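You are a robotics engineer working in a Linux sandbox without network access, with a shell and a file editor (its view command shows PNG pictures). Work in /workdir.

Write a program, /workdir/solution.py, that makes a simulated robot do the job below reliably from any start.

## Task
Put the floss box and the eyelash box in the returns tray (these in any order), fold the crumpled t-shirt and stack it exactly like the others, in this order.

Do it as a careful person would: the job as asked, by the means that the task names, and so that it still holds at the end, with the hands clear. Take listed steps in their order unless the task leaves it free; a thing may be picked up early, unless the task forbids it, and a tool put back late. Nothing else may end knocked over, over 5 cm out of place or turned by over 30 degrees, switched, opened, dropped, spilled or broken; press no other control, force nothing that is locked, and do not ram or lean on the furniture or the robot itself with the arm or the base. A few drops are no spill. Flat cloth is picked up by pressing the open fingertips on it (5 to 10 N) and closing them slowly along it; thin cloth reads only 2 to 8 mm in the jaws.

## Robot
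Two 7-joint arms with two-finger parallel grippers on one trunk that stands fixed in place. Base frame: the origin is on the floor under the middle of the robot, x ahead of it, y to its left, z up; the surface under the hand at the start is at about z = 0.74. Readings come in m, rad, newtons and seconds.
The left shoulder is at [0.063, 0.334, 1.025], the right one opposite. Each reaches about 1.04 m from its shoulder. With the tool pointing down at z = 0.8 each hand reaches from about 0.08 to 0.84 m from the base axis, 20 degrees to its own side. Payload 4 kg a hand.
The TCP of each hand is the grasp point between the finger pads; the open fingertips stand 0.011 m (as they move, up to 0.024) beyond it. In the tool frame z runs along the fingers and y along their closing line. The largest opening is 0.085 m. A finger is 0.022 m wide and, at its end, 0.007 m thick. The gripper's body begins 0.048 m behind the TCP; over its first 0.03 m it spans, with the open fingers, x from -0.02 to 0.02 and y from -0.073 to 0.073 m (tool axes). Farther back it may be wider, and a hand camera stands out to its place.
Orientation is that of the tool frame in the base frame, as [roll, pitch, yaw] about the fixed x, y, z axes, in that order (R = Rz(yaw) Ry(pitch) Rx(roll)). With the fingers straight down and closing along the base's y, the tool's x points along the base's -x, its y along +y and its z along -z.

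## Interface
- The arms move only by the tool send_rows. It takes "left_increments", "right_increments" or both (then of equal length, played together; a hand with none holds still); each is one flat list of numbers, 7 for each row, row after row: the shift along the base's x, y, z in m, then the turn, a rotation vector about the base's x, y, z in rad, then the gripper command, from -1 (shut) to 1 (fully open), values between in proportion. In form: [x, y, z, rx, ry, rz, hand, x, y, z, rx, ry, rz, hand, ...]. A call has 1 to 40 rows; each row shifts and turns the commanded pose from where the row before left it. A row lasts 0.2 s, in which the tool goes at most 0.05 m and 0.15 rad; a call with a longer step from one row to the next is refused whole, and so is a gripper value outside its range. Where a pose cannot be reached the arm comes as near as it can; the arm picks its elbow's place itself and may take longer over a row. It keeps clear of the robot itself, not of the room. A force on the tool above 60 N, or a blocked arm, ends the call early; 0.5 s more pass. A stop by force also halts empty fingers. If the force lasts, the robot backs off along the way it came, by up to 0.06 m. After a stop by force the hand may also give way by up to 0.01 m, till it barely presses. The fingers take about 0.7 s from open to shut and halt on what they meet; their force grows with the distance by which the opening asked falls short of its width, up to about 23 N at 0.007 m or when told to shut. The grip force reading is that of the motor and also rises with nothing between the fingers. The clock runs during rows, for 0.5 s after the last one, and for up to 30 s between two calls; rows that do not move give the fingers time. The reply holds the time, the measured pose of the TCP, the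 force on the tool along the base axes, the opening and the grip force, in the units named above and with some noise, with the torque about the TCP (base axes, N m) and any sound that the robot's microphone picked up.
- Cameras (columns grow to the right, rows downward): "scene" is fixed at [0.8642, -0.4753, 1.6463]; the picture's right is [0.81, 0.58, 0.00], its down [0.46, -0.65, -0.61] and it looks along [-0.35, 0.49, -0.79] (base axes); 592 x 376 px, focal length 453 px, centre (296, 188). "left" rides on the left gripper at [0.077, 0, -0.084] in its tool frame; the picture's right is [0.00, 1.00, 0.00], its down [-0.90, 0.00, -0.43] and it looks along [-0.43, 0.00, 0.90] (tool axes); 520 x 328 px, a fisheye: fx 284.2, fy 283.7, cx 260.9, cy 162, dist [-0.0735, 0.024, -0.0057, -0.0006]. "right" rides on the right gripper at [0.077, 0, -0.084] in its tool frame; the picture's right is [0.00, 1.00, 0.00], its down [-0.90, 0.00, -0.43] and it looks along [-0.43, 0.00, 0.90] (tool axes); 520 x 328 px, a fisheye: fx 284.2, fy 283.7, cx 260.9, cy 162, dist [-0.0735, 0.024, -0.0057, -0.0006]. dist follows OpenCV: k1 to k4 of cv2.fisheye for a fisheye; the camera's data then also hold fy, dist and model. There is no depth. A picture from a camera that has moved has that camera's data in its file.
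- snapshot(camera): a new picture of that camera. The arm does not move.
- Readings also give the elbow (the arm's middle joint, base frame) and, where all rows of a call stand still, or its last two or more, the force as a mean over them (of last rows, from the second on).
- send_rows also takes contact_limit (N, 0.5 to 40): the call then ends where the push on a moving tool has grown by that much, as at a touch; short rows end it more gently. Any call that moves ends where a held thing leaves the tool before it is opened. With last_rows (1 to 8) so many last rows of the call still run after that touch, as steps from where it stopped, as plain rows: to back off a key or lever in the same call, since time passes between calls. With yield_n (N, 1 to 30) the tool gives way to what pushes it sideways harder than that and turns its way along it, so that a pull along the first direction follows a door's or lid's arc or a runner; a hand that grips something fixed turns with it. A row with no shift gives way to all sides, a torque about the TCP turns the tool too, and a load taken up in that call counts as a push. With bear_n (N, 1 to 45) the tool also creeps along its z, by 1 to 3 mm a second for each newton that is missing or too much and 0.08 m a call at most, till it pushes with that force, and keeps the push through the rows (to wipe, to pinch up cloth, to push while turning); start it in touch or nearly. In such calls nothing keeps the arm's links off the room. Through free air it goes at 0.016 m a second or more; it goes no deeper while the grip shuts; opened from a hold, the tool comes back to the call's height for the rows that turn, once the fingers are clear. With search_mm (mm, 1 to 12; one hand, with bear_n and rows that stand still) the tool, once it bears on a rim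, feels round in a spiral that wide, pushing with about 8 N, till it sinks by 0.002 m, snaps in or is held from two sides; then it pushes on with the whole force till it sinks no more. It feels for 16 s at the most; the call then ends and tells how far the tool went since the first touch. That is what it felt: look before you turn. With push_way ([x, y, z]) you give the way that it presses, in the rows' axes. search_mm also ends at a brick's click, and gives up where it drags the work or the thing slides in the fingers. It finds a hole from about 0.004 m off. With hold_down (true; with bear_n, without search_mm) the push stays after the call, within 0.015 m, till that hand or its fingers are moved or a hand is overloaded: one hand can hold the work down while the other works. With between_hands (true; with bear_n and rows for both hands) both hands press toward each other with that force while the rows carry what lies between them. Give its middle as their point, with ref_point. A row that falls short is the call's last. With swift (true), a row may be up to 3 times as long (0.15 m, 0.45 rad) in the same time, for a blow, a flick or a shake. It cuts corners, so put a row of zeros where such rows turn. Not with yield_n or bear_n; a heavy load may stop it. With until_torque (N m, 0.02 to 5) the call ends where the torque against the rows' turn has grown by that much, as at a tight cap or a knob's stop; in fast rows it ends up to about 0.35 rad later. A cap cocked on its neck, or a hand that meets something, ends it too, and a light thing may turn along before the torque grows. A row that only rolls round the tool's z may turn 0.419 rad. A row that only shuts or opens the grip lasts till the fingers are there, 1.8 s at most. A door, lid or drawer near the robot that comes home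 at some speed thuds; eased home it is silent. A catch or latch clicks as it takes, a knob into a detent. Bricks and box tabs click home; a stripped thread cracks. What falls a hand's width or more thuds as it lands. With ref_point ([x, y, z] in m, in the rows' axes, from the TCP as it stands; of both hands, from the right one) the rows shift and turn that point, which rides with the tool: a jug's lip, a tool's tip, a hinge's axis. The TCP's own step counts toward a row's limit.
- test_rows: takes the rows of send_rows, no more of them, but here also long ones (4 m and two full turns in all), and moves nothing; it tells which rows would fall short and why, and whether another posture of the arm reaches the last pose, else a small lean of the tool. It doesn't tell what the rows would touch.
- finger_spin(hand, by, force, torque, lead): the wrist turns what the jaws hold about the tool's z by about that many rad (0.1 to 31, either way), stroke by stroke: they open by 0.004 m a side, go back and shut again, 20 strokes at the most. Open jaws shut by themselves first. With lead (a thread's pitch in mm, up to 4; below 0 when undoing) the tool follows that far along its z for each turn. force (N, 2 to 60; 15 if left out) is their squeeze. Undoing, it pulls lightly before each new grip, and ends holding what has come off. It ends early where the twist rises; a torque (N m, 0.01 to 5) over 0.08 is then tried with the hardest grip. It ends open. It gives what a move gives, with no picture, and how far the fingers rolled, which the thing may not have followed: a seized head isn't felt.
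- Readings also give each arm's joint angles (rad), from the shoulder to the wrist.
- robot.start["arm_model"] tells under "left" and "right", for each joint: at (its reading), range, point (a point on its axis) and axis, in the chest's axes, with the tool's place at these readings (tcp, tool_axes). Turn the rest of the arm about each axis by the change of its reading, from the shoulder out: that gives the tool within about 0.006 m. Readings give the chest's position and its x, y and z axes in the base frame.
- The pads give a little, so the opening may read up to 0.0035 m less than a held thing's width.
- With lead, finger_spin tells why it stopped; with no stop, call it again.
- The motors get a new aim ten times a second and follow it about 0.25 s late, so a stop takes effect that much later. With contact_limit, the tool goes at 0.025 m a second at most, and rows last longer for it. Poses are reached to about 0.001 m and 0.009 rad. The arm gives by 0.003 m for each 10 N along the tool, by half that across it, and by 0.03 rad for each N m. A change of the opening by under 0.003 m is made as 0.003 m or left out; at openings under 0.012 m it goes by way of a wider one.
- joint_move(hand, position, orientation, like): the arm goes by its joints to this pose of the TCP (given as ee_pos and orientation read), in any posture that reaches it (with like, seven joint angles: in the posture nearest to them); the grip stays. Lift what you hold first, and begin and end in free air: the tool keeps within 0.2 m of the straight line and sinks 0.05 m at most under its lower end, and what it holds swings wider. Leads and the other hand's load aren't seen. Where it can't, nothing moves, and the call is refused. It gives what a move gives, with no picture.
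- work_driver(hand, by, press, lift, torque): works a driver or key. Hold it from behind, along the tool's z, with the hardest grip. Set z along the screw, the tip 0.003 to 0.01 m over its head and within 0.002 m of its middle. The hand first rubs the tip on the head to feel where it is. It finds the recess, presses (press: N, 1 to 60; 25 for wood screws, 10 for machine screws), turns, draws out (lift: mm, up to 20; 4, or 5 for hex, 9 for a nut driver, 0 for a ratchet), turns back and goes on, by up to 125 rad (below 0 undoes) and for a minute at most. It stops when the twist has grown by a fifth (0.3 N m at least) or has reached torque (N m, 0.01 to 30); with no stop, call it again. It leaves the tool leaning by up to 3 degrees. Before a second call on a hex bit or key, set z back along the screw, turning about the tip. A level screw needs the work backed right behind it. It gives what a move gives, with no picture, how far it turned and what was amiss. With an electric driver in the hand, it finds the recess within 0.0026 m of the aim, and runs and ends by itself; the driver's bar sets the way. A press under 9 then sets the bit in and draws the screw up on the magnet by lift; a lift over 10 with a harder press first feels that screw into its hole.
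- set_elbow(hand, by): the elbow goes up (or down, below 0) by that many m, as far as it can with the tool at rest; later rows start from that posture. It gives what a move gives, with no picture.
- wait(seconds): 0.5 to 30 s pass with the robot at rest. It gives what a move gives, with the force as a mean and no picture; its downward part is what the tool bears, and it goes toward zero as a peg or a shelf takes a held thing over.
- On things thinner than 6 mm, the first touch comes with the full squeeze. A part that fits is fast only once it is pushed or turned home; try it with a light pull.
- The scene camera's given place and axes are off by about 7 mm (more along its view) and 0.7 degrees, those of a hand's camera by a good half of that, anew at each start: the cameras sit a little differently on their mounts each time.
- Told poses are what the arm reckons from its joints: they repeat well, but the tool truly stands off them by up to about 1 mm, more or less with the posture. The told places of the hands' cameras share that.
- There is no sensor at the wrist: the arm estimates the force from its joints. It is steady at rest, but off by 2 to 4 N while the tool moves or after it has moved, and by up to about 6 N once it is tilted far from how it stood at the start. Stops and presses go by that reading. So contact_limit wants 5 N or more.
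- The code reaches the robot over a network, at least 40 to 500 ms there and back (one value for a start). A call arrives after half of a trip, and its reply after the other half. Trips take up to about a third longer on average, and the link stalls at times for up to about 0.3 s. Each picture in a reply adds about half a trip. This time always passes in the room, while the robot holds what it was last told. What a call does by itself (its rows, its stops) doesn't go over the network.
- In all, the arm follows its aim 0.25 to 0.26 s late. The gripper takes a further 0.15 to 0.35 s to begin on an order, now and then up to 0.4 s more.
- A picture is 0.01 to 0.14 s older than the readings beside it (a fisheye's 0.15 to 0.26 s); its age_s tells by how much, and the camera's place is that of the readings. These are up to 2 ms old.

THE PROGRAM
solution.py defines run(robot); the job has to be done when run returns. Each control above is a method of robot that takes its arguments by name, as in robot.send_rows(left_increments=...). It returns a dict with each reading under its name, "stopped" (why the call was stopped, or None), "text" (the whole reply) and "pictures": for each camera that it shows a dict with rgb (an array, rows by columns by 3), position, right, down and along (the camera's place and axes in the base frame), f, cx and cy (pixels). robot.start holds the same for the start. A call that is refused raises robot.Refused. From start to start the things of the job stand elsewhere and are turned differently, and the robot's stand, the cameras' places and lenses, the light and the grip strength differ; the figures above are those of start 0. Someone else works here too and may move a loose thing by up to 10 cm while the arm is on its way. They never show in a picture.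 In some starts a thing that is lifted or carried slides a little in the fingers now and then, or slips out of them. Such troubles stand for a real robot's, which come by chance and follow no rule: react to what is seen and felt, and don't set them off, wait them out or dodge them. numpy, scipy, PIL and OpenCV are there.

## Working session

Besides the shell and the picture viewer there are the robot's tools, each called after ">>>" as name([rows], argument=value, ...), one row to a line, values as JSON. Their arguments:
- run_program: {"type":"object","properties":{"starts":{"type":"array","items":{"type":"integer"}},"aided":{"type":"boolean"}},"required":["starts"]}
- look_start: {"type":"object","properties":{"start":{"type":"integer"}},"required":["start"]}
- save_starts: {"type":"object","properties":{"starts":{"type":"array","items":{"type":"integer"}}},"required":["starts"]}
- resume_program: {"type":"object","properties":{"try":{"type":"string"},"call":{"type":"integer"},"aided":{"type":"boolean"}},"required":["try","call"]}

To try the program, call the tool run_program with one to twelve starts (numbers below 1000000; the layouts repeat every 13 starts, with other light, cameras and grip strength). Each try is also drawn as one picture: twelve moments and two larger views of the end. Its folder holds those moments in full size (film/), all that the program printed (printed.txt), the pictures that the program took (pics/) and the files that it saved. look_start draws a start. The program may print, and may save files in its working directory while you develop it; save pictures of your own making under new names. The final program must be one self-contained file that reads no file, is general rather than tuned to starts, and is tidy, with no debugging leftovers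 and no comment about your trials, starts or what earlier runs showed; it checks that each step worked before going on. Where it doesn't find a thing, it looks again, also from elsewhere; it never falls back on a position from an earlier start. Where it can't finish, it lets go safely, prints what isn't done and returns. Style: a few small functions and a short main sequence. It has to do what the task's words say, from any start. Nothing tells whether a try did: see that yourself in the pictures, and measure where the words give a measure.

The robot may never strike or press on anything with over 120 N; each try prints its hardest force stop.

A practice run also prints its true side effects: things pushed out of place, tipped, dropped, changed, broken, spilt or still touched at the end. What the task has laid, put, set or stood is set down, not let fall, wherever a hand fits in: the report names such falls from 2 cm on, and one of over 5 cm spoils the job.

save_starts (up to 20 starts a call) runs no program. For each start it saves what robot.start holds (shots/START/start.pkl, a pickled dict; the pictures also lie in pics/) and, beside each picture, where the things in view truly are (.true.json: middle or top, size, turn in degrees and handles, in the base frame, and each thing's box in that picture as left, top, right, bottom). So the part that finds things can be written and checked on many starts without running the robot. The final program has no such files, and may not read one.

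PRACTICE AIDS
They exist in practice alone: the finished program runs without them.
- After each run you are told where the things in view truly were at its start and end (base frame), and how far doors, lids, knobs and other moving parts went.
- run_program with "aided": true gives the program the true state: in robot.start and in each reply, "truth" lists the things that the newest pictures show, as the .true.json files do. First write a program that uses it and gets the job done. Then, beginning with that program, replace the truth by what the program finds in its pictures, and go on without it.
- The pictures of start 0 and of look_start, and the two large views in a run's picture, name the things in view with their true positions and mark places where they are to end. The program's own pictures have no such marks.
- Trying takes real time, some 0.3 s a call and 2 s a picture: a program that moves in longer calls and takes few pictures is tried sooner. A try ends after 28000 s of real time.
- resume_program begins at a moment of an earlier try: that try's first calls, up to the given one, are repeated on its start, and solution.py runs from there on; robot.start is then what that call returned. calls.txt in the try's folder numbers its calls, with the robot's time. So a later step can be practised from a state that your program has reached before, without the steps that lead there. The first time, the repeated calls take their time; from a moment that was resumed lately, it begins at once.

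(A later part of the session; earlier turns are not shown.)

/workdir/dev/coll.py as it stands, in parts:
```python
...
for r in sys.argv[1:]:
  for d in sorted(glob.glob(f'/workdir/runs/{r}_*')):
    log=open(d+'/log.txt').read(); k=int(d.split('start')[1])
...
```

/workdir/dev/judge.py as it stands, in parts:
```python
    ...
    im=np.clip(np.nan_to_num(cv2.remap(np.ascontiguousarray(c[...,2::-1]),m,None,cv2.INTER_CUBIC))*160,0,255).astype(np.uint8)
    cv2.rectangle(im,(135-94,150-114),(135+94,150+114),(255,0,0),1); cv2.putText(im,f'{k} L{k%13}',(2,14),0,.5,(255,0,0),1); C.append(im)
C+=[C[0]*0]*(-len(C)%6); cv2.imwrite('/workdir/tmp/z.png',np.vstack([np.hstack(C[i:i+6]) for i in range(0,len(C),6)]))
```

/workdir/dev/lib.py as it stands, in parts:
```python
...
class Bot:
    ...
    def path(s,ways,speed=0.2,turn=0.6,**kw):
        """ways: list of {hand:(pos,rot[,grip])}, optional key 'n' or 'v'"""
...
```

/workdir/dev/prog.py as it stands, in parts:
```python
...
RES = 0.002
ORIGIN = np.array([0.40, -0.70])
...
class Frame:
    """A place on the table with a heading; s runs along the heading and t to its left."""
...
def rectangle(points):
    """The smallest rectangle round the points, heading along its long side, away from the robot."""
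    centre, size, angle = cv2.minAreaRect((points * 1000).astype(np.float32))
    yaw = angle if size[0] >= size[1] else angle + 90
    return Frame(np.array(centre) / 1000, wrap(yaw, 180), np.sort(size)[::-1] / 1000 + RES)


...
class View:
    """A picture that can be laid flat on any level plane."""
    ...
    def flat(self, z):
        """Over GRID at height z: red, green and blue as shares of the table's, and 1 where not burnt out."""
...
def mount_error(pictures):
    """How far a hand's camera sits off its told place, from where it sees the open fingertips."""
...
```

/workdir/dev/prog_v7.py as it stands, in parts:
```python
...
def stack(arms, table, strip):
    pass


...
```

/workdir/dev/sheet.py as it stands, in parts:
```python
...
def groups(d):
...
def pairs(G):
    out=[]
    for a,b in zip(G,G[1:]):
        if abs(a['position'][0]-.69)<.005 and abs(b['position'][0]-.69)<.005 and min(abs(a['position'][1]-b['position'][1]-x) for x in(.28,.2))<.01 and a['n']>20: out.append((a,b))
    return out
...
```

>>> run_program(starts=[844,845,846,847,848,849,850,851,852,853,854,855], aided=false)

```text
start 844: the program ran to its end; ended at 275 s after 149 calls; force stops 0; side effects: none; picture: runs/054_start844/film.png
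truly, at the start (base frame, m): floss box middle [0.604, 0.231, 0.752], turned -15.0 degrees; returns top [0.728, 0.4, 0.744], turned -92.0 degrees; eyelash box middle [0.571, -0.399, 0.75], turned 153.0 degrees; pink t-shirt middle [0.658, 0.046, 0.752], its own corners (two of the hem, then the upper outer ends) [[0.799, 0.119, 0.763], [0.604, 0.045, 0.771], [0.617, -0.196, 0.741], [0.532, 0.124, 0.753]], the middle of its top edge [0.713, 0.039, 0.742], 42% lying open; returns tray middle [0.728, 0.4, 0.76], turned -92.0 degrees; folded pink t-shirt middle [0.829, -0.346, 0.792], turned -122.0 degrees; folded pink t-shirt middle [0.826, -0.341, 0.771], turned -121.0 degrees; folded pink t-shirt middle [0.828, -0.349, 0.75], turned -123.0 degrees
truly, at the end (base frame, m): floss box middle [0.765, 0.396, 0.756], turned 88.0 degrees; returns top [0.728, 0.4, 0.744], turned -92.0 degrees; eyelash box middle [0.685, 0.4, 0.754], turned 178.0 degrees; pink t-shirt middle [0.807, -0.335, 0.817], its own corners (two of the hem, then the upper outer ends) [[0.902, -0.329, 0.805], [0.863, -0.403, 0.807], [0.863, -0.326, 0.81], [0.815, -0.402, 0.821]], the middle of its top edge [0.912, -0.377, 0.805], 26% lying open; folded pink t-shirt middle [0.83, -0.346, 0.792], turned -122.0 degrees; folded pink t-shirt middle [0.826, -0.341, 0.771], turned -121.0 degrees; folded pink t-shirt middle [0.828, -0.349, 0.75], turned -123.0 degrees; returns tray middle [0.728, 0.4, 0.76], turned -92.0 degrees

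start 845: the program ran to its end; ended at 310 s after 170 calls; force stops 0; side effects: none; picture: runs/054_start845/film.png
truly, at the start (base frame, m): floss box middle [0.592, 0.32, 0.752], turned 15.0 degrees; returns top [0.767, 0.358, 0.744], turned -89.0 degrees; eyelash box middle [0.583, -0.277, 0.75], turned -165.0 degrees; pink t-shirt middle [0.746, 0.118, 0.752], its own corners (two of the hem, then the upper outer ends) [[0.893, 0.18, 0.762], [0.693, 0.121, 0.771], [0.688, -0.119, 0.741], [0.626, 0.206, 0.753]], the middle of its top edge [0.801, 0.107, 0.742], 42% lying open; returns tray middle [0.767, 0.358, 0.76], turned -89.0 degrees; folded pink t-shirt middle [0.824, -0.273, 0.792], turned -111.0 degrees; folded pink t-shirt middle [0.821, -0.273, 0.771], turned -110.0 degrees; folded pink t-shirt middle [0.825, -0.278, 0.75], turned -112.0 degrees
truly, at the end (base frame, m): floss box middle [0.81, 0.358, 0.756], turned 90.0 degrees; returns top [0.767, 0.358, 0.744], turned -89.0 degrees; eyelash box middle [0.731, 0.357, 0.754], turned -180.0 degrees; pink t-shirt middle [0.809, -0.283, 0.819], its own corners (two of the hem, then the upper outer ends) [[0.876, -0.283, 0.804], [0.875, -0.32, 0.82], [0.821, -0.319, 0.835], [0.841, -0.289, 0.823]], the middle of its top edge [0.905, -0.331, 0.804], 24% lying open; folded pink t-shirt middle [0.824, -0.273, 0.792], turned -111.0 degrees; folded pink t-shirt middle [0.822, -0.273, 0.771], turned -110.0 degrees; folded pink t-shirt middle [0.825, -0.278, 0.75], turned -112.0 degrees; returns tray middle [0.767, 0.358, 0.76], turned -89.0 degrees
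Trying again: the floss box is not in the fingers

start 846: the program ran to its end; ended at 278 s after 138 calls; force stops 0; side effects: none; picture: runs/054_start846/film.png
truly, at the start (base frame, m): floss box middle [0.56, 0.291, 0.752], turned -7.0 degrees; returns top [0.754, 0.329, 0.744], turned -75.0 degrees; eyelash box middle [0.607, -0.238, 0.75], turned 172.0 degrees; pink t-shirt middle [0.715, 0.03, 0.752], its own corners (two of the hem, then the upper outer ends) [[0.812, 0.156, 0.763], [0.667, 0.007, 0.771], [0.78, -0.206, 0.741], [0.568, 0.048, 0.753]], the middle of its top edge [0.769, 0.047, 0.742], 42% lying open; returns tray middle [0.754, 0.329, 0.76], turned -75.0 degrees
truly, at the end (base frame, m): floss box middle [0.79, 0.343, 0.756], turned 106.0 degrees; returns top [0.754, 0.329, 0.744], turned -75.0 degrees; eyelash box middle [0.714, 0.321, 0.754], turned -164.0 degrees; pink t-shirt middle [0.81, -0.352, 0.816], its own corners (two of the hem, then the upper outer ends) [[0.893, -0.324, 0.804], [0.878, -0.418, 0.804], [0.811, -0.375, 0.827], [0.85, -0.4, 0.823]], the middle of its top edge [0.916, -0.387, 0.804], 27% lying open; folded pink t-shirt middle [0.821, -0.352, 0.792], turned -107.0 degrees; folded pink t-shirt middle [0.819, -0.355, 0.771], turned -106.0 degrees; folded pink t-shirt middle [0.823, -0.36, 0.75], turned -108.0 degrees; returns tray middle [0.754, 0.329, 0.76], turned -75.0 degrees

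start 847: the program ran to its end; ended at 266 s after 144 calls; force stops 0; side effects: none; picture: runs/054_start847/film.png
truly, at the start (base frame, m): floss box middle [0.573, 0.348, 0.752], turned 25.0 degrees; returns top [0.758, 0.358, 0.744], turned -56.0 degrees; eyelash box middle [0.572, -0.317, 0.75], turned -167.0 degrees; pink t-shirt middle [0.672, 0.094, 0.752], its own corners (two of the hem, then the upper outer ends) [[0.812, 0.171, 0.763], [0.619, 0.092, 0.771], [0.637, -0.148, 0.741], [0.544, 0.169, 0.753]], the middle of its top edge [0.728, 0.088, 0.742], 42% lying open
truly, at the end (base frame, m): floss box middle [0.792, 0.38, 0.756], turned 124.0 degrees; returns top [0.758, 0.358, 0.744], turned -56.0 degrees; eyelash box middle [0.728, 0.338, 0.754], turned -146.0 degrees; pink t-shirt middle [0.838, -0.263, 0.821], its own corners (two of the hem, then the upper outer ends) [[0.895, -0.23, 0.805], [0.908, -0.241, 0.805], [0.919, -0.261, 0.81], [0.885, -0.273, 0.827]], the middle of its top edge [0.953, -0.243, 0.804], 24% lying open; folded pink t-shirt middle [0.849, -0.242, 0.792], turned -80.0 degrees; folded pink t-shirt middle [0.849, -0.237, 0.771], turned -79.0 degrees; folded pink t-shirt middle [0.857, -0.242, 0.75], turned -81.0 degrees; returns tray middle [0.758, 0.358, 0.76], turned -56.0 degrees

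start 848: the program ran to its end; ended at 345 s after 176 calls; force stops 0; side effects: none; picture: runs/054_start848/film.png
truly, at the start (base frame, m): floss box middle [0.562, 0.297, 0.752], turned -5.0 degrees; returns top [0.746, 0.31, 0.744], turned -76.0 degrees; eyelash box middle [0.604, -0.387, 0.75], turned -173.0 degrees; pink t-shirt middle [0.701, 0.046, 0.752], its own corners (two of the hem, then the upper outer ends) [[0.856, 0.083, 0.762], [0.649, 0.058, 0.771], [0.603, -0.178, 0.741], [0.597, 0.153, 0.753]], the middle of its top edge [0.753, 0.026, 0.742], 42% lying open; returns tray middle [0.746, 0.31, 0.76], turned -76.0 degrees
truly, at the end (base frame, m): floss box middle [0.786, 0.319, 0.756], turned 105.0 degrees; returns top [0.746, 0.31, 0.744], turned -76.0 degrees; eyelash box middle [0.71, 0.303, 0.754], turned -165.0 degrees; pink t-shirt middle [0.864, -0.252, 0.817], its own corners (two of the hem, then the upper outer ends) [[0.966, -0.22, 0.81], [0.924, -0.32, 0.804], [0.898, -0.282, 0.821], [0.925, -0.282, 0.818]], the middle of its top edge [0.966, -0.28, 0.804], 27% lying open; folded pink t-shirt middle [0.872, -0.253, 0.792], turned -107.0 degrees; folded pink t-shirt middle [0.869, -0.257, 0.771], turned -106.0 degrees; folded pink t-shirt middle [0.873, -0.262, 0.75], turned -108.0 degrees; returns tray middle [0.746, 0.31, 0.76], turned -76.0 degrees
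Trying again: the eyelash box is not in the fingers

start 849: the program ran to its end; ended at 276 s after 143 calls; force stops 0; side effects: none; picture: runs/054_start849/film.png
truly, at the start (base frame, m): floss box middle [0.588, 0.247, 0.752], turned -18.0 degrees; returns top [0.753, 0.304, 0.744], turned -64.0 degrees; eyelash box middle [0.616, -0.31, 0.75], turned 159.0 degrees; pink t-shirt middle [0.743, 0.032, 0.752], its own corners (two of the hem, then the upper outer ends) [[0.894, 0.083, 0.762], [0.69, 0.04, 0.771], [0.666, -0.2, 0.741], [0.63, 0.129, 0.753]], the middle of its top edge [0.797, 0.017, 0.742], 42% lying open; returns tray middle [0.753, 0.304, 0.76], turned -64.0 degrees
truly, at the end (base frame, m): floss box middle [0.79, 0.324, 0.756], turned 116.0 degrees; returns top [0.753, 0.304, 0.744], turned -64.0 degrees; eyelash box middle [0.719, 0.287, 0.754], turned -154.0 degrees; pink t-shirt middle [0.836, -0.414, 0.816], its own corners (two of the hem, then the upper outer ends) [[0.897, -0.286, 0.784], [0.914, -0.431, 0.806], [0.865, -0.454, 0.827], [0.872, -0.422, 0.807]], the middle of its top edge [0.944, -0.382, 0.805], 28% lying open; folded pink t-shirt middle [0.857, -0.404, 0.792], turned -79.0 degrees; folded pink t-shirt middle [0.857, -0.399, 0.771], turned -78.0 degrees; folded pink t-shirt middle [0.864, -0.403, 0.75], turned -81.0 degrees; returns tray middle [0.753, 0.304, 0.76], turned -64.0 degrees

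start 850: the program ran to its end; ended at 244 s after 130 calls; force stops 0; side effects: none; picture: runs/054_start850/film.png
truly, at the start (base frame, m): floss box middle [0.583, 0.322, 0.752], turned -11.0 degrees; returns top [0.747, 0.352, 0.744], turned -57.0 degrees; eyelash box middle [0.573, -0.231, 0.75], turned -143.0 degrees; pink t-shirt middle [0.677, 0.02, 0.752], its own corners (two of the hem, then the upper outer ends) [[0.791, 0.131, 0.763], [0.626, 0.004, 0.771], [0.708, -0.222, 0.741], [0.533, 0.058, 0.753]], the middle of its top edge [0.732, 0.03, 0.742], 42% lying open; returns tray middle [0.747, 0.352, 0.76], turned -57.0 degrees
truly, at the end (base frame, m): floss box middle [0.783, 0.375, 0.756], turned 123.0 degrees; returns top [0.747, 0.352, 0.744], turned -57.0 degrees; eyelash box middle [0.717, 0.335, 0.754], turned -147.0 degrees; pink t-shirt middle [0.803, -0.348, 0.816], its own corners (two of the hem, then the upper outer ends) [[0.87, -0.273, 0.805], [0.873, -0.364, 0.804], [0.841, -0.345, 0.829], [0.861, -0.395, 0.823]], the middle of its top edge [0.901, -0.345, 0.807], 26% lying open; folded pink t-shirt middle [0.808, -0.348, 0.792], turned -87.0 degrees; folded pink t-shirt middle [0.809, -0.345, 0.771], turned -86.0 degrees; folded pink t-shirt middle [0.816, -0.352, 0.75], turned -89.0 degrees; returns tray middle [0.747, 0.352, 0.76], turned -57.0 degrees

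start 851: the program ran to its end; ended at 300 s after 152 calls; force stops 0; side effects: none; picture: runs/054_start851/film.png
truly, at the start (base frame, m): floss box middle [0.574, 0.383, 0.752], turned -17.0 degrees; returns top [0.742, 0.448, 0.744], turned -115.0 degrees; eyelash box middle [0.598, -0.225, 0.75], turned 175.0 degrees; pink t-shirt middle [0.707, 0.141, 0.752], its own corners (two of the hem, then the upper outer ends) [[0.858, 0.189, 0.762], [0.654, 0.148, 0.771], [0.628, -0.091, 0.741], [0.595, 0.238, 0.753]], the middle of its top edge [0.761, 0.125, 0.742], 42% lying open; returns tray middle [0.742, 0.448, 0.76], turned -115.0 degrees
truly, at the end (base frame, m): floss box middle [0.78, 0.433, 0.756], turned 65.0 degrees; returns top [0.742, 0.448, 0.744], turned -115.0 degrees; eyelash box middle [0.708, 0.467, 0.754], turned -25.0 degrees; pink t-shirt middle [0.791, -0.29, 0.817], its own corners (two of the hem, then the upper outer ends) [[0.882, -0.254, 0.804], [0.851, -0.352, 0.807], [0.85, -0.317, 0.807], [0.833, -0.339, 0.828]], the middle of its top edge [0.9, -0.304, 0.804], 26% lying open; folded pink t-shirt middle [0.802, -0.289, 0.792], turned -98.0 degrees; folded pink t-shirt middle [0.8, -0.294, 0.771], turned -97.0 degrees; folded pink t-shirt middle [0.805, -0.303, 0.75], turned -99.0 degrees; returns tray middle [0.742, 0.448, 0.76], turned -115.0 degrees
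Trying again: the eyelash box is not in the fingers

start 852: the program ran to its end; ended at 287 s after 145 calls; force stops 0; side effects: none; picture: runs/054_start852/film.png
truly, at the start (base frame, m): floss box middle [0.569, 0.292, 0.752], turned -9.0 degrees; returns top [0.726, 0.322, 0.744], turned -91.0 degrees; eyelash box middle [0.625, -0.354, 0.75], turned -159.0 degrees; pink t-shirt middle [0.698, 0.085, 0.752], its own corners (two of the hem, then the upper outer ends) [[0.841, 0.155, 0.763], [0.645, 0.086, 0.771], [0.652, -0.155, 0.741], [0.574, 0.167, 0.753]], the middle of its top edge [0.754, 0.077, 0.742], 42% lying open; returns tray middle [0.726, 0.322, 0.76], turned -91.0 degrees; folded pink t-shirt middle [0.821, -0.31, 0.792], turned -88.0 degrees; folded pink t-shirt middle [0.822, -0.308, 0.771], turned -87.0 degrees; folded pink t-shirt middle [0.827, -0.315, 0.75], turned -90.0 degrees
truly, at the end (base frame, m): floss box middle [0.766, 0.323, 0.756], turned 90.0 degrees; returns top [0.726, 0.322, 0.744], turned -91.0 degrees; eyelash box middle [0.686, 0.325, 0.754], turned 180.0 degrees; pink t-shirt middle [0.808, -0.311, 0.817], its own corners (two of the hem, then the upper outer ends) [[0.891, -0.249, 0.81], [0.869, -0.339, 0.807], [0.862, -0.33, 0.82], [0.867, -0.331, 0.822]], the middle of its top edge [0.915, -0.307, 0.806], 28% lying open; folded pink t-shirt middle [0.821, -0.309, 0.792], turned -88.0 degrees; folded pink t-shirt middle [0.823, -0.308, 0.771], turned -87.0 degrees; folded pink t-shirt middle [0.827, -0.315, 0.75], turned -90.0 degrees; returns tray middle [0.726, 0.322, 0.76], turned -91.0 degrees

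start 853: the program ran to its end; ended at 263 s after 141 calls; force stops 0; side effects: none; picture: runs/054_start853/film.png
truly, at the start (base frame, m): floss box middle [0.552, 0.221, 0.752], turned -20.0 degrees; returns top [0.719, 0.387, 0.744], turned -89.0 degrees; eyelash box middle [0.6, -0.345, 0.75], turned -172.0 degrees; pink t-shirt middle [0.77, 0.035, 0.752], its own corners (two of the hem, then the upper outer ends) [[0.924, 0.075, 0.763], [0.717, 0.046, 0.771], [0.677, -0.191, 0.741], [0.664, 0.14, 0.753]], the middle of its top edge [0.822, 0.016, 0.742], 42% lying open; returns tray middle [0.719, 0.387, 0.76], turned -89.0 degrees
truly, at the end (base frame, m): floss box middle [0.758, 0.388, 0.756], turned 90.0 degrees; returns top [0.719, 0.387, 0.744], turned -89.0 degrees; eyelash box middle [0.678, 0.387, 0.754], turned 180.0 degrees; pink t-shirt middle [0.856, -0.277, 0.816], its own corners (two of the hem, then the upper outer ends) [[0.928, -0.259, 0.806], [0.916, -0.325, 0.806], [0.931, -0.277, 0.806], [0.904, -0.345, 0.819]], the middle of its top edge [0.963, -0.301, 0.804], 27% lying open; folded pink t-shirt middle [0.865, -0.284, 0.792], turned -112.0 degrees; folded pink t-shirt middle [0.862, -0.283, 0.771], turned -111.0 degrees; folded pink t-shirt middle [0.866, -0.289, 0.75], turned -113.0 degrees; returns tray middle [0.719, 0.387, 0.76], turned -89.0 degrees

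start 854: the program ran to its end; ended at 356 s after 186 calls; force stops 0; side effects: none; picture: runs/054_start854/film.png
truly, at the start (base frame, m): floss box middle [0.563, 0.392, 0.752], turned 8.0 degrees; returns top [0.753, 0.48, 0.744], turned -81.0 degrees; eyelash box middle [0.567, -0.233, 0.75], turned 164.0 degrees; pink t-shirt middle [0.652, 0.161, 0.752], its own corners (two of the hem, then the upper outer ends) [[0.773, 0.264, 0.763], [0.6, 0.148, 0.771], [0.666, -0.083, 0.741], [0.511, 0.209, 0.753]], the middle of its top edge [0.708, 0.166, 0.742], 41% lying open; returns tray middle [0.753, 0.48, 0.76], turned -81.0 degrees
truly, at the end (base frame, m): floss box middle [0.792, 0.487, 0.756], turned 100.0 degrees; returns top [0.753, 0.48, 0.744], turned -81.0 degrees; eyelash box middle [0.715, 0.476, 0.754], turned -171.0 degrees; pink t-shirt middle [0.841, -0.277, 0.815], its own corners (two of the hem, then the upper outer ends) [[0.869, -0.197, 0.804], [0.916, -0.231, 0.808], [0.885, -0.219, 0.813], [0.91, -0.293, 0.827]], the middle of its top edge [0.922, -0.213, 0.804], 26% lying open; folded pink t-shirt middle [0.846, -0.267, 0.792], turned -56.0 degrees; folded pink t-shirt middle [0.843, -0.272, 0.771], turned -55.0 degrees; folded pink t-shirt middle [0.852, -0.274, 0.75], turned -57.0 degrees; returns tray middle [0.753, 0.48, 0.76], turned -81.0 degrees
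Trying again: the fingers did not get round the floss box

start 855: the program ran to its end; ended at 277 s after 160 calls; force stops 0; side effects: none; picture: runs/054_start855/film.png
truly, at the start (base frame, m): floss box middle [0.578, 0.235, 0.752], turned -15.0 degrees; returns top [0.739, 0.258, 0.744], turned -108.0 degrees; eyelash box middle [0.573, -0.362, 0.75], turned 164.0 degrees; pink t-shirt middle [0.743, -0.013, 0.752], its own corners (two of the hem, then the upper outer ends) [[0.876, 0.074, 0.763], [0.69, -0.019, 0.771], [0.726, -0.257, 0.741], [0.61, 0.053, 0.753]], the middle of its top edge [0.799, -0.015, 0.742], 42% lying open; returns tray middle [0.739, 0.258, 0.76], turned -108.0 degrees
truly, at the end (base frame, m): floss box middle [0.775, 0.247, 0.756], turned 72.0 degrees; returns top [0.739, 0.258, 0.744], turned -108.0 degrees; eyelash box middle [0.7, 0.272, 0.754], turned -18.0 degrees; pink t-shirt middle [0.754, -0.456, 0.815], its own corners (two of the hem, then the upper outer ends) [[0.832, -0.413, 0.804], [0.814, -0.456, 0.82], [0.796, -0.474, 0.828], [0.799, -0.459, 0.82]], the middle of its top edge [0.848, -0.437, 0.804], 27% lying open; folded pink t-shirt middle [0.761, -0.456, 0.792], turned -85.0 degrees; folded pink t-shirt middle [0.761, -0.452, 0.771], turned -84.0 degrees; folded pink t-shirt middle [0.768, -0.459, 0.75], turned -87.0 degrees; returns tray middle [0.739, 0.258, 0.76], turned -108.0 degrees
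```

```bash
cd /workdir && cat >> dev/necks.txt <<'E'
844 0.912 -0.377
845 0.905 -0.331
846 0.916 -0.387
847 0.953 -0.243
848 0.966 -0.28
849 0.944 -0.382
850 0.901 -0.345
851 0.9 -0.304
852 0.915 -0.307
853 0.963 -0.301
854 0.922 -0.213
855 0.848 -0.437
E
grep -n "PILE" dev/exp.py | head -3; python3 dev/judge.py 054
```

```text
6:PILE={0:(0.824,-0.273,-21),1:(0.821,-0.352,-17),2:(0.849,-0.242,10),3:(0.872,-0.253,-17),4:(0.856,-0.404,11),5:(0.808,-0.348,3),6:(0.801,-0.289,-8),7:(0.821,-0.31,2),8:(0.865,-0.284,-22),9:(0.845,-0.267,34),10:(0.76,-0.456,5),11:(0.807,-0.368,-5),12:(0.829,-0.346,-32)}
13:    t=object.__new__(Table); t.eyes=eyes; t.edge=0.496; p=PILE[k%13]; t.pile=Frame(p[:2],p[2],(0.224,0.185,0.064))
844 L12 r size 223x188 (-6,-1) edges collar -16 fold +10 left -0 right -0 neck 87,18 off own middle 17 hull 0.89 out [5, 6] W fold/mid/shoulder [159, 178, 186]
845 L0  r size 225x187 (-4,-2) edges collar -4 fold -0 left -7 right +5 neck 96,-25 off own middle -19 hull 0.89 out [2, 11] W fold/mid/shoulder [158, 173, 184]
846 L1  r size 228x201 (-1,+12) edges collar -3 fold +1 left +10 right +2 neck 101,-6 off own middle -10 hull 0.87 out [14, 9] W fold/mid/shoulder [160, 178, 189]
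847 L2  r size 223x186 (-6,-3) edges collar -10 fold +4 left -8 right +5 neck 102,-19 off own middle -12 hull 0.91 out [3, 4] W fold/mid/shoulder [164, 179, 184]
848 L3  r size 225x202 (-4,+13) edges collar -2 fold -3 left +5 right +8 neck 98,2 off own middle 3 hull 0.89 out [6, 15] W fold/mid/shoulder [161, 180, 202]
849 L4  r size 225x215 (-4,+26) edges collar -12 fold +8 left +13 right +13 neck 91,5 off own middle 4 hull 0.85 out [12, 7] W fold/mid/shoulder [162, 202, 198]
850 L5  r size 226x189 (-3,+0) edges collar +2 fold -4 left +7 right -7 neck 93,-2 off own middle -9 hull 0.90 out [13, 2] W fold/mid/shoulder [162, 175, 182]
851 L6  r size 224x189 (-5,-0) edges collar -5 fold +0 left +3 right -3 neck 100,-1 off own middle -4 hull 0.92 out [8, 7] W fold/mid/shoulder [165, 171, 184]
852 L7  r size 227x197 (-2,+8) edges collar -8 fold +6 left +2 right +6 neck 94,-0 off own middle 1 hull 0.90 out [6, 8] W fold/mid/shoulder [160, 184, 190]
853 L8  r size 229x191 (+0,+2) edges collar -6 fold +6 left +9 right -8 neck 97,21 off own middle 12 hull 0.91 out [9, 3] W fold/mid/shoulder [162, 179, 189]
854 L9  r size 222x199 (-7,+10) edges collar -6 fold -2 left +2 right +8 neck 94,2 off own middle 5 hull 0.91 out [13, 2] W fold/mid/shoulder [171, 184, 196]
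855 L10 r size 229x190 (-0,+1) edges collar -2 fold +2 left +7 right -6 neck 89,11 off own middle 4 hull 0.90 out [7, 4] W fold/mid/shoulder [159, 179, 187]
```

View /workdir/tmp/z.png

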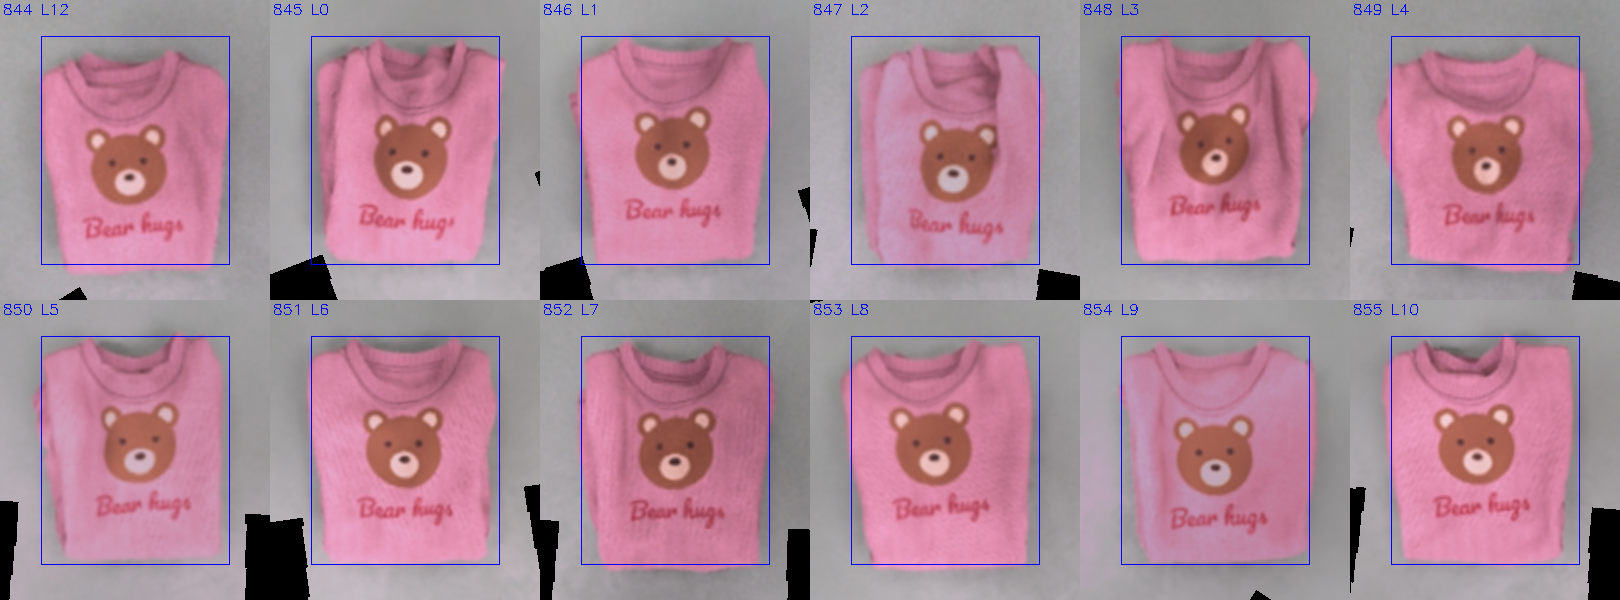

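```bash
cd /workdir && ls runs/054_start849 runs/054_start849/film && ls dev && cat dev/sheet.py | head -40
```

```text
runs/054_start849:
calls.txt
film
film.png
pics
printed.txt
solution.py

runs/054_start849/film:
00_0s.png
01_22s.png
02_42s.png
03_65s.png
04_86s.png
05_106s.png
06_127s.png
07_150s.png
08_179s.png
09_210s.png
10_247s.png
11_276s.png
__pycache__
build.py
bulge.py
cmp.py
coll.py
counter
crop.py
exp.py
exp2.py
exp3.py
hang.py
harness.py
judge.py
kin.py
lays.py
lib.py
mock.py
multi.py
necks.txt
over.py
prog.py
prog_v1.py
prog_v10.py
prog_v2.py
prog_v3.py
prog_v4.py
prog_v5.py
prog_v6.py
prog_v7.py
prog_v8.py
prog_v9.py
see.py
seq.py
sheet.py
show.sh
skew.py
sleeves.py
sol_037.py
sol_053.py
strips.py
summ.py
t_411.py
t_box.py
t_box2.py
t_box3.py
t_box4.py
t_burn.py
t_col.py
t_err.py
t_exp.py
t_exp2.py
t_fing.py
t_fit.py
t_lay.py
t_print.py
t_see.py
t_sh.py
tab.py
top.py
tops.py
tuck.py
tv.py
var048.py
var050.py
var051.py
var052.py
"""sheet.py RUN [starts]: top views from the saved pictures of an unaided run"""
import sys,glob,re,numpy as np,cv2
sys.path.insert(0,'/workdir/dev'); import prog
from prog import *
from lib import loadpic
def groups(d):
    fs=sorted(f for f in glob.glob(d+'/pics/*.png') if 'scene' not in f); P=[loadpic(f) for f in fs]; G=[]
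    for f,p in zip(fs,P):
        p['f_']=f
        if G and f[-8]==G[-1]['f_'][-8] and distance(p['position'],G[-1]['position'])<.002 and int(f.split('/')[-1][:3])==int(G[-1]['n'])+1:
            n=int(f.split('/')[-1][:3])
            if whiteness(p)<whiteness(G[-1]): G[-1]=p
            G[-1]['n']=n
        else: p['n']=int(f.split('/')[-1][:3]); G.append(p)
    return G
def pairs(G):
    out=[]
    for a,b in zip(G,G[1:]):
        if abs(a['position'][0]-.69)<.005 and abs(b['position'][0]-.69)<.005 and min(abs(a['position'][1]-b['position'][1]-x) for x in(.28,.2))<.01 and a['n']>20: out.append((a,b))
    return out
def top(pp,z,c,half=150,size=165,x=(40,340)):
    vs=[View(p) for p in pp]; im=np.clip(np.dstack([merged(vs,lambda c:c[...,k],z) for k in (2,1,0)])*160,0,255).astype(np.uint8)[::-1,::-1]
    r=int(359-(c[0]-.4)/.002); q=int(699-(c[1]+.7)/.002); im=np.pad(im,((200,200),(200,200),(0,0)))
    return cv2.resize(im[200+r-half:200+r+half,200+q-half:200+q+half],(size,size),interpolation=cv2.INTER_AREA if size<2*half else cv2.INTER_CUBIC)
if __name__=='__main__':
    D=sorted(glob.glob(f'/workdir/runs/{sys.argv[1]}_*'))
    if len(sys.argv)>2 and sys.argv[2]!='all': D=[d for d in D if d.split('start')[-1] in sys.argv[2].split(',')]
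    S=int(sys.argv[3]) if len(sys.argv)>3 else 165; R=[]
    for d in D:
        G=groups(d); pr=pairs(G)
        if not pr: continue
        row=[top(pp,.748,(.73,(pp[0]['position'][1]+pp[1]['position'][1])/2),140,S) for pp in pr[-5:]]
        while len(row)<5: row.append(row[0]*0)
        l=G[-1]; row.append(top([l],.822,l['position'][:2]+.4*l['along'][:2]/-l['along'][2]+[.03,0],85,S))
        cv2.putText(row[0],d.split('start')[-1]+f' n{len(pr)}',(2,12),0,.45,(255,0,0),1); R.append(np.hstack(row))
    if len(R)>6 and S<170:
        if len(R)%2: R.append(R[0]*0)
        R=[np.hstack([R[i],R[i+len(R)//2]]) for i in range(len(R)//2)]
    cv2.imwrite('/workdir/tmp/z.png',np.vstack(R))
```

View /workdir/runs/054_start849/film.png

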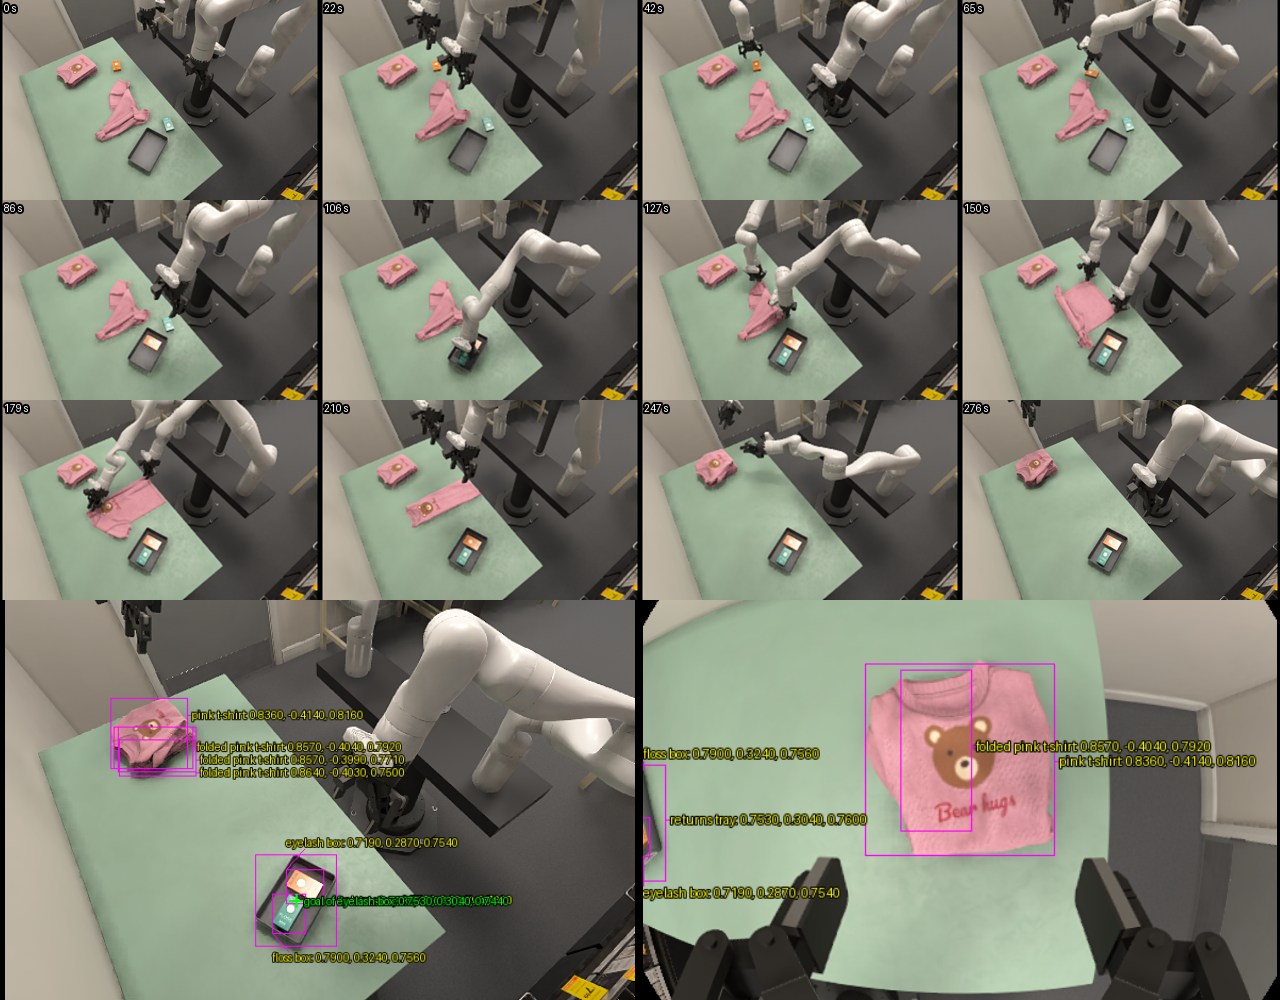

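View /workdir/runs/054_start847/film.png

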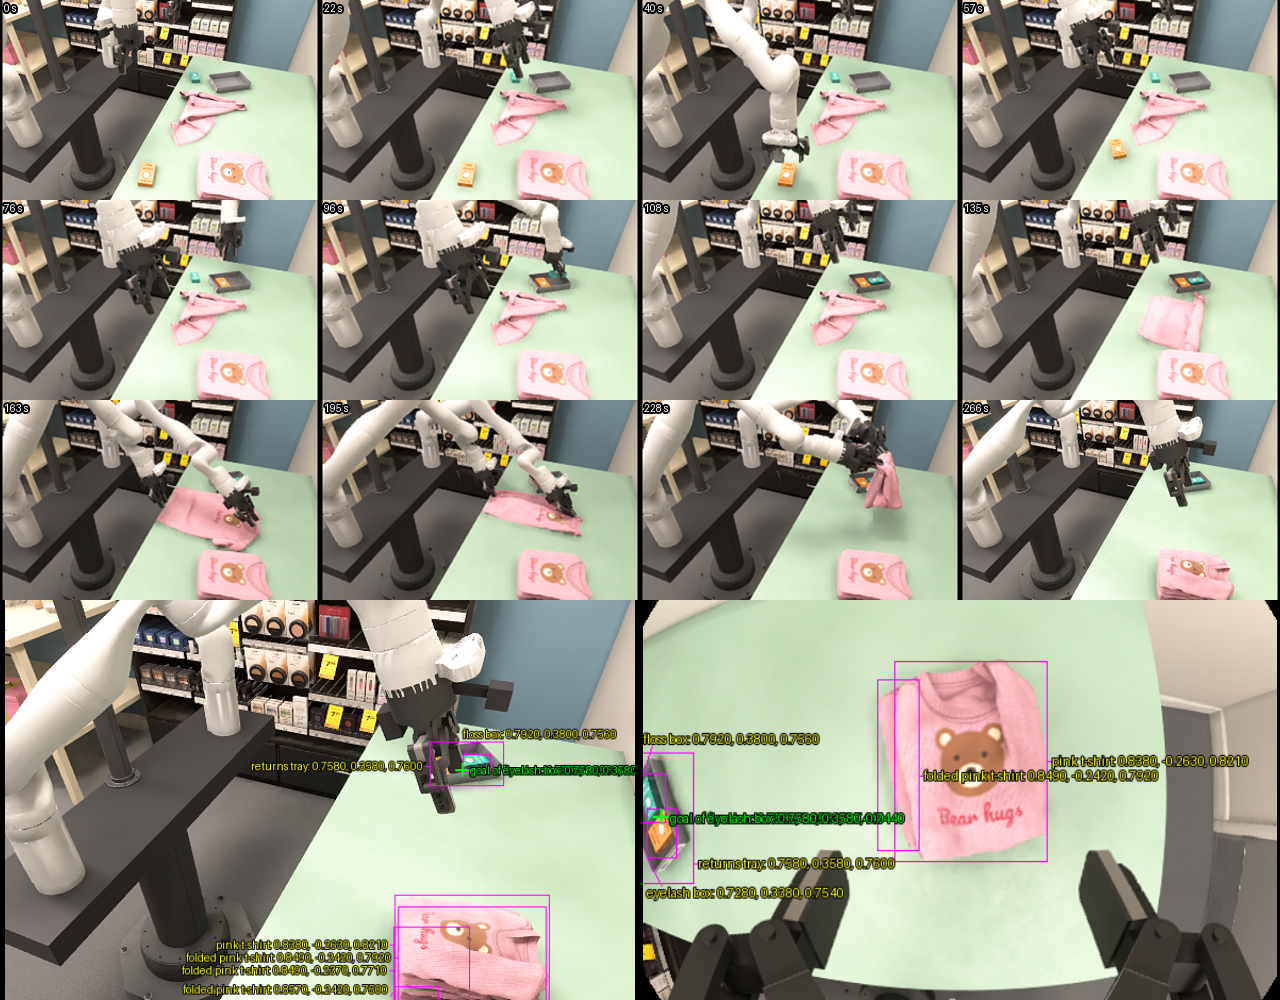

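```bash
cd /workdir && cat > dev/pre.py <<'E'
"""pre.py RUN starts: strip, top before and after squaring, in the pile's frame"""
import sys,glob,numpy as np,cv2
sys.path.insert(0,'/workdir/dev'); from prog import *; from exp import PILE; import sheet
def rect(v,pile,z,S=1):
    c=v.flat(z); g=np.stack(np.mgrid[0.15:-0.15:300j,0.135:-0.135:270j],-1)@pile.axes+pile.origin; m=((g-ORIGIN)/RES)[...,::-1].astype(np.float32)
    im=np.clip(np.nan_to_num(cv2.remap(np.ascontiguousarray(c[...,2::-1]),m,None,cv2.INTER_CUBIC))*160,0,255).astype(np.uint8)
    cv2.rectangle(im,(135-94,150-114),(135+94,150+114),(255,0,0),1); return im
if __name__=='__main__':
  C=[]
  for d in sorted(sum([glob.glob(f'/workdir/runs/{r}_*') for r in sys.argv[1].split(',')],[])):
    k=int(d.split('start')[1])
    if len(sys.argv)>2 and str(k) not in sys.argv[2].split(','): continue
    G=sheet.groups(d); h=G[-1]['f_'].split('_')[-1][:-4]; me=mount_error([p for p in G if p['f_'].endswith(h+'.png')][:4]); p=PILE[k%13]; pile=Frame(p[:2],p[2],(.229,.189))
    pp=sheet.pairs(G)[-1]; st=sheet.top(pp,.748,(.73,(pp[0]['position'][1]+pp[1]['position'][1])/2),130,300)[:,60:240]
    ims=[rect(View(G[i],me),pile,.82) for i in (-2,-1)]; cv2.putText(ims[0],f'{k} L{k%13}',(2,14),0,.5,(255,0,0),1)
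    C.append(np.hstack([st]+ims))
  C+=[C[0]*0]*(-len(C)%2); cv2.imwrite('/workdir/tmp/z.png',np.vstack([np.hstack(C[i:i+2]) for i in range(0,len(C),2)]))
E
python3 dev/pre.py 053,054 842,845,847,848,849,836,844,855; tail -42 runs/054_start847/calls.txt | cut -c1-200
```

```text
103 183.7 s snapshot
104 183.9 s snapshot
105 186.2 s send_rows
106 187.4 s send_rows
107 189.1 s send_rows
108 194.7 s send_rows
109 197.0 s send_rows
110 200.4 s send_rows
111 201.6 s send_rows
112 203.3 s send_rows
113 205.1 s send_rows
114 208.3 s send_rows
115 208.4 s snapshot
116 208.6 s snapshot
117 208.8 s snapshot
118 208.9 s snapshot
119 211.5 s send_rows
120 213.5 s send_rows
121 214.8 s send_rows
122 216.4 s send_rows
123 216.6 s snapshot
124 220.3 s send_rows
125 221.9 s send_rows
126 224.5 s send_rows
127 228.0 s send_rows
128 233.4 s send_rows
129 235.5 s wait
130 238.2 s send_rows
131 239.6 s send_rows
132 241.4 s send_rows
133 247.0 s send_rows
134 247.1 s snapshot
135 248.0 s send_rows
136 250.4 s send_rows
137 253.2 s send_rows
138 254.3 s send_rows
139 257.4 s send_rows
140 259.4 s send_rows
141 261.5 s send_rows
142 263.5 s send_rows
143 265.6 s send_rows
144 265.8 s snapshot
```

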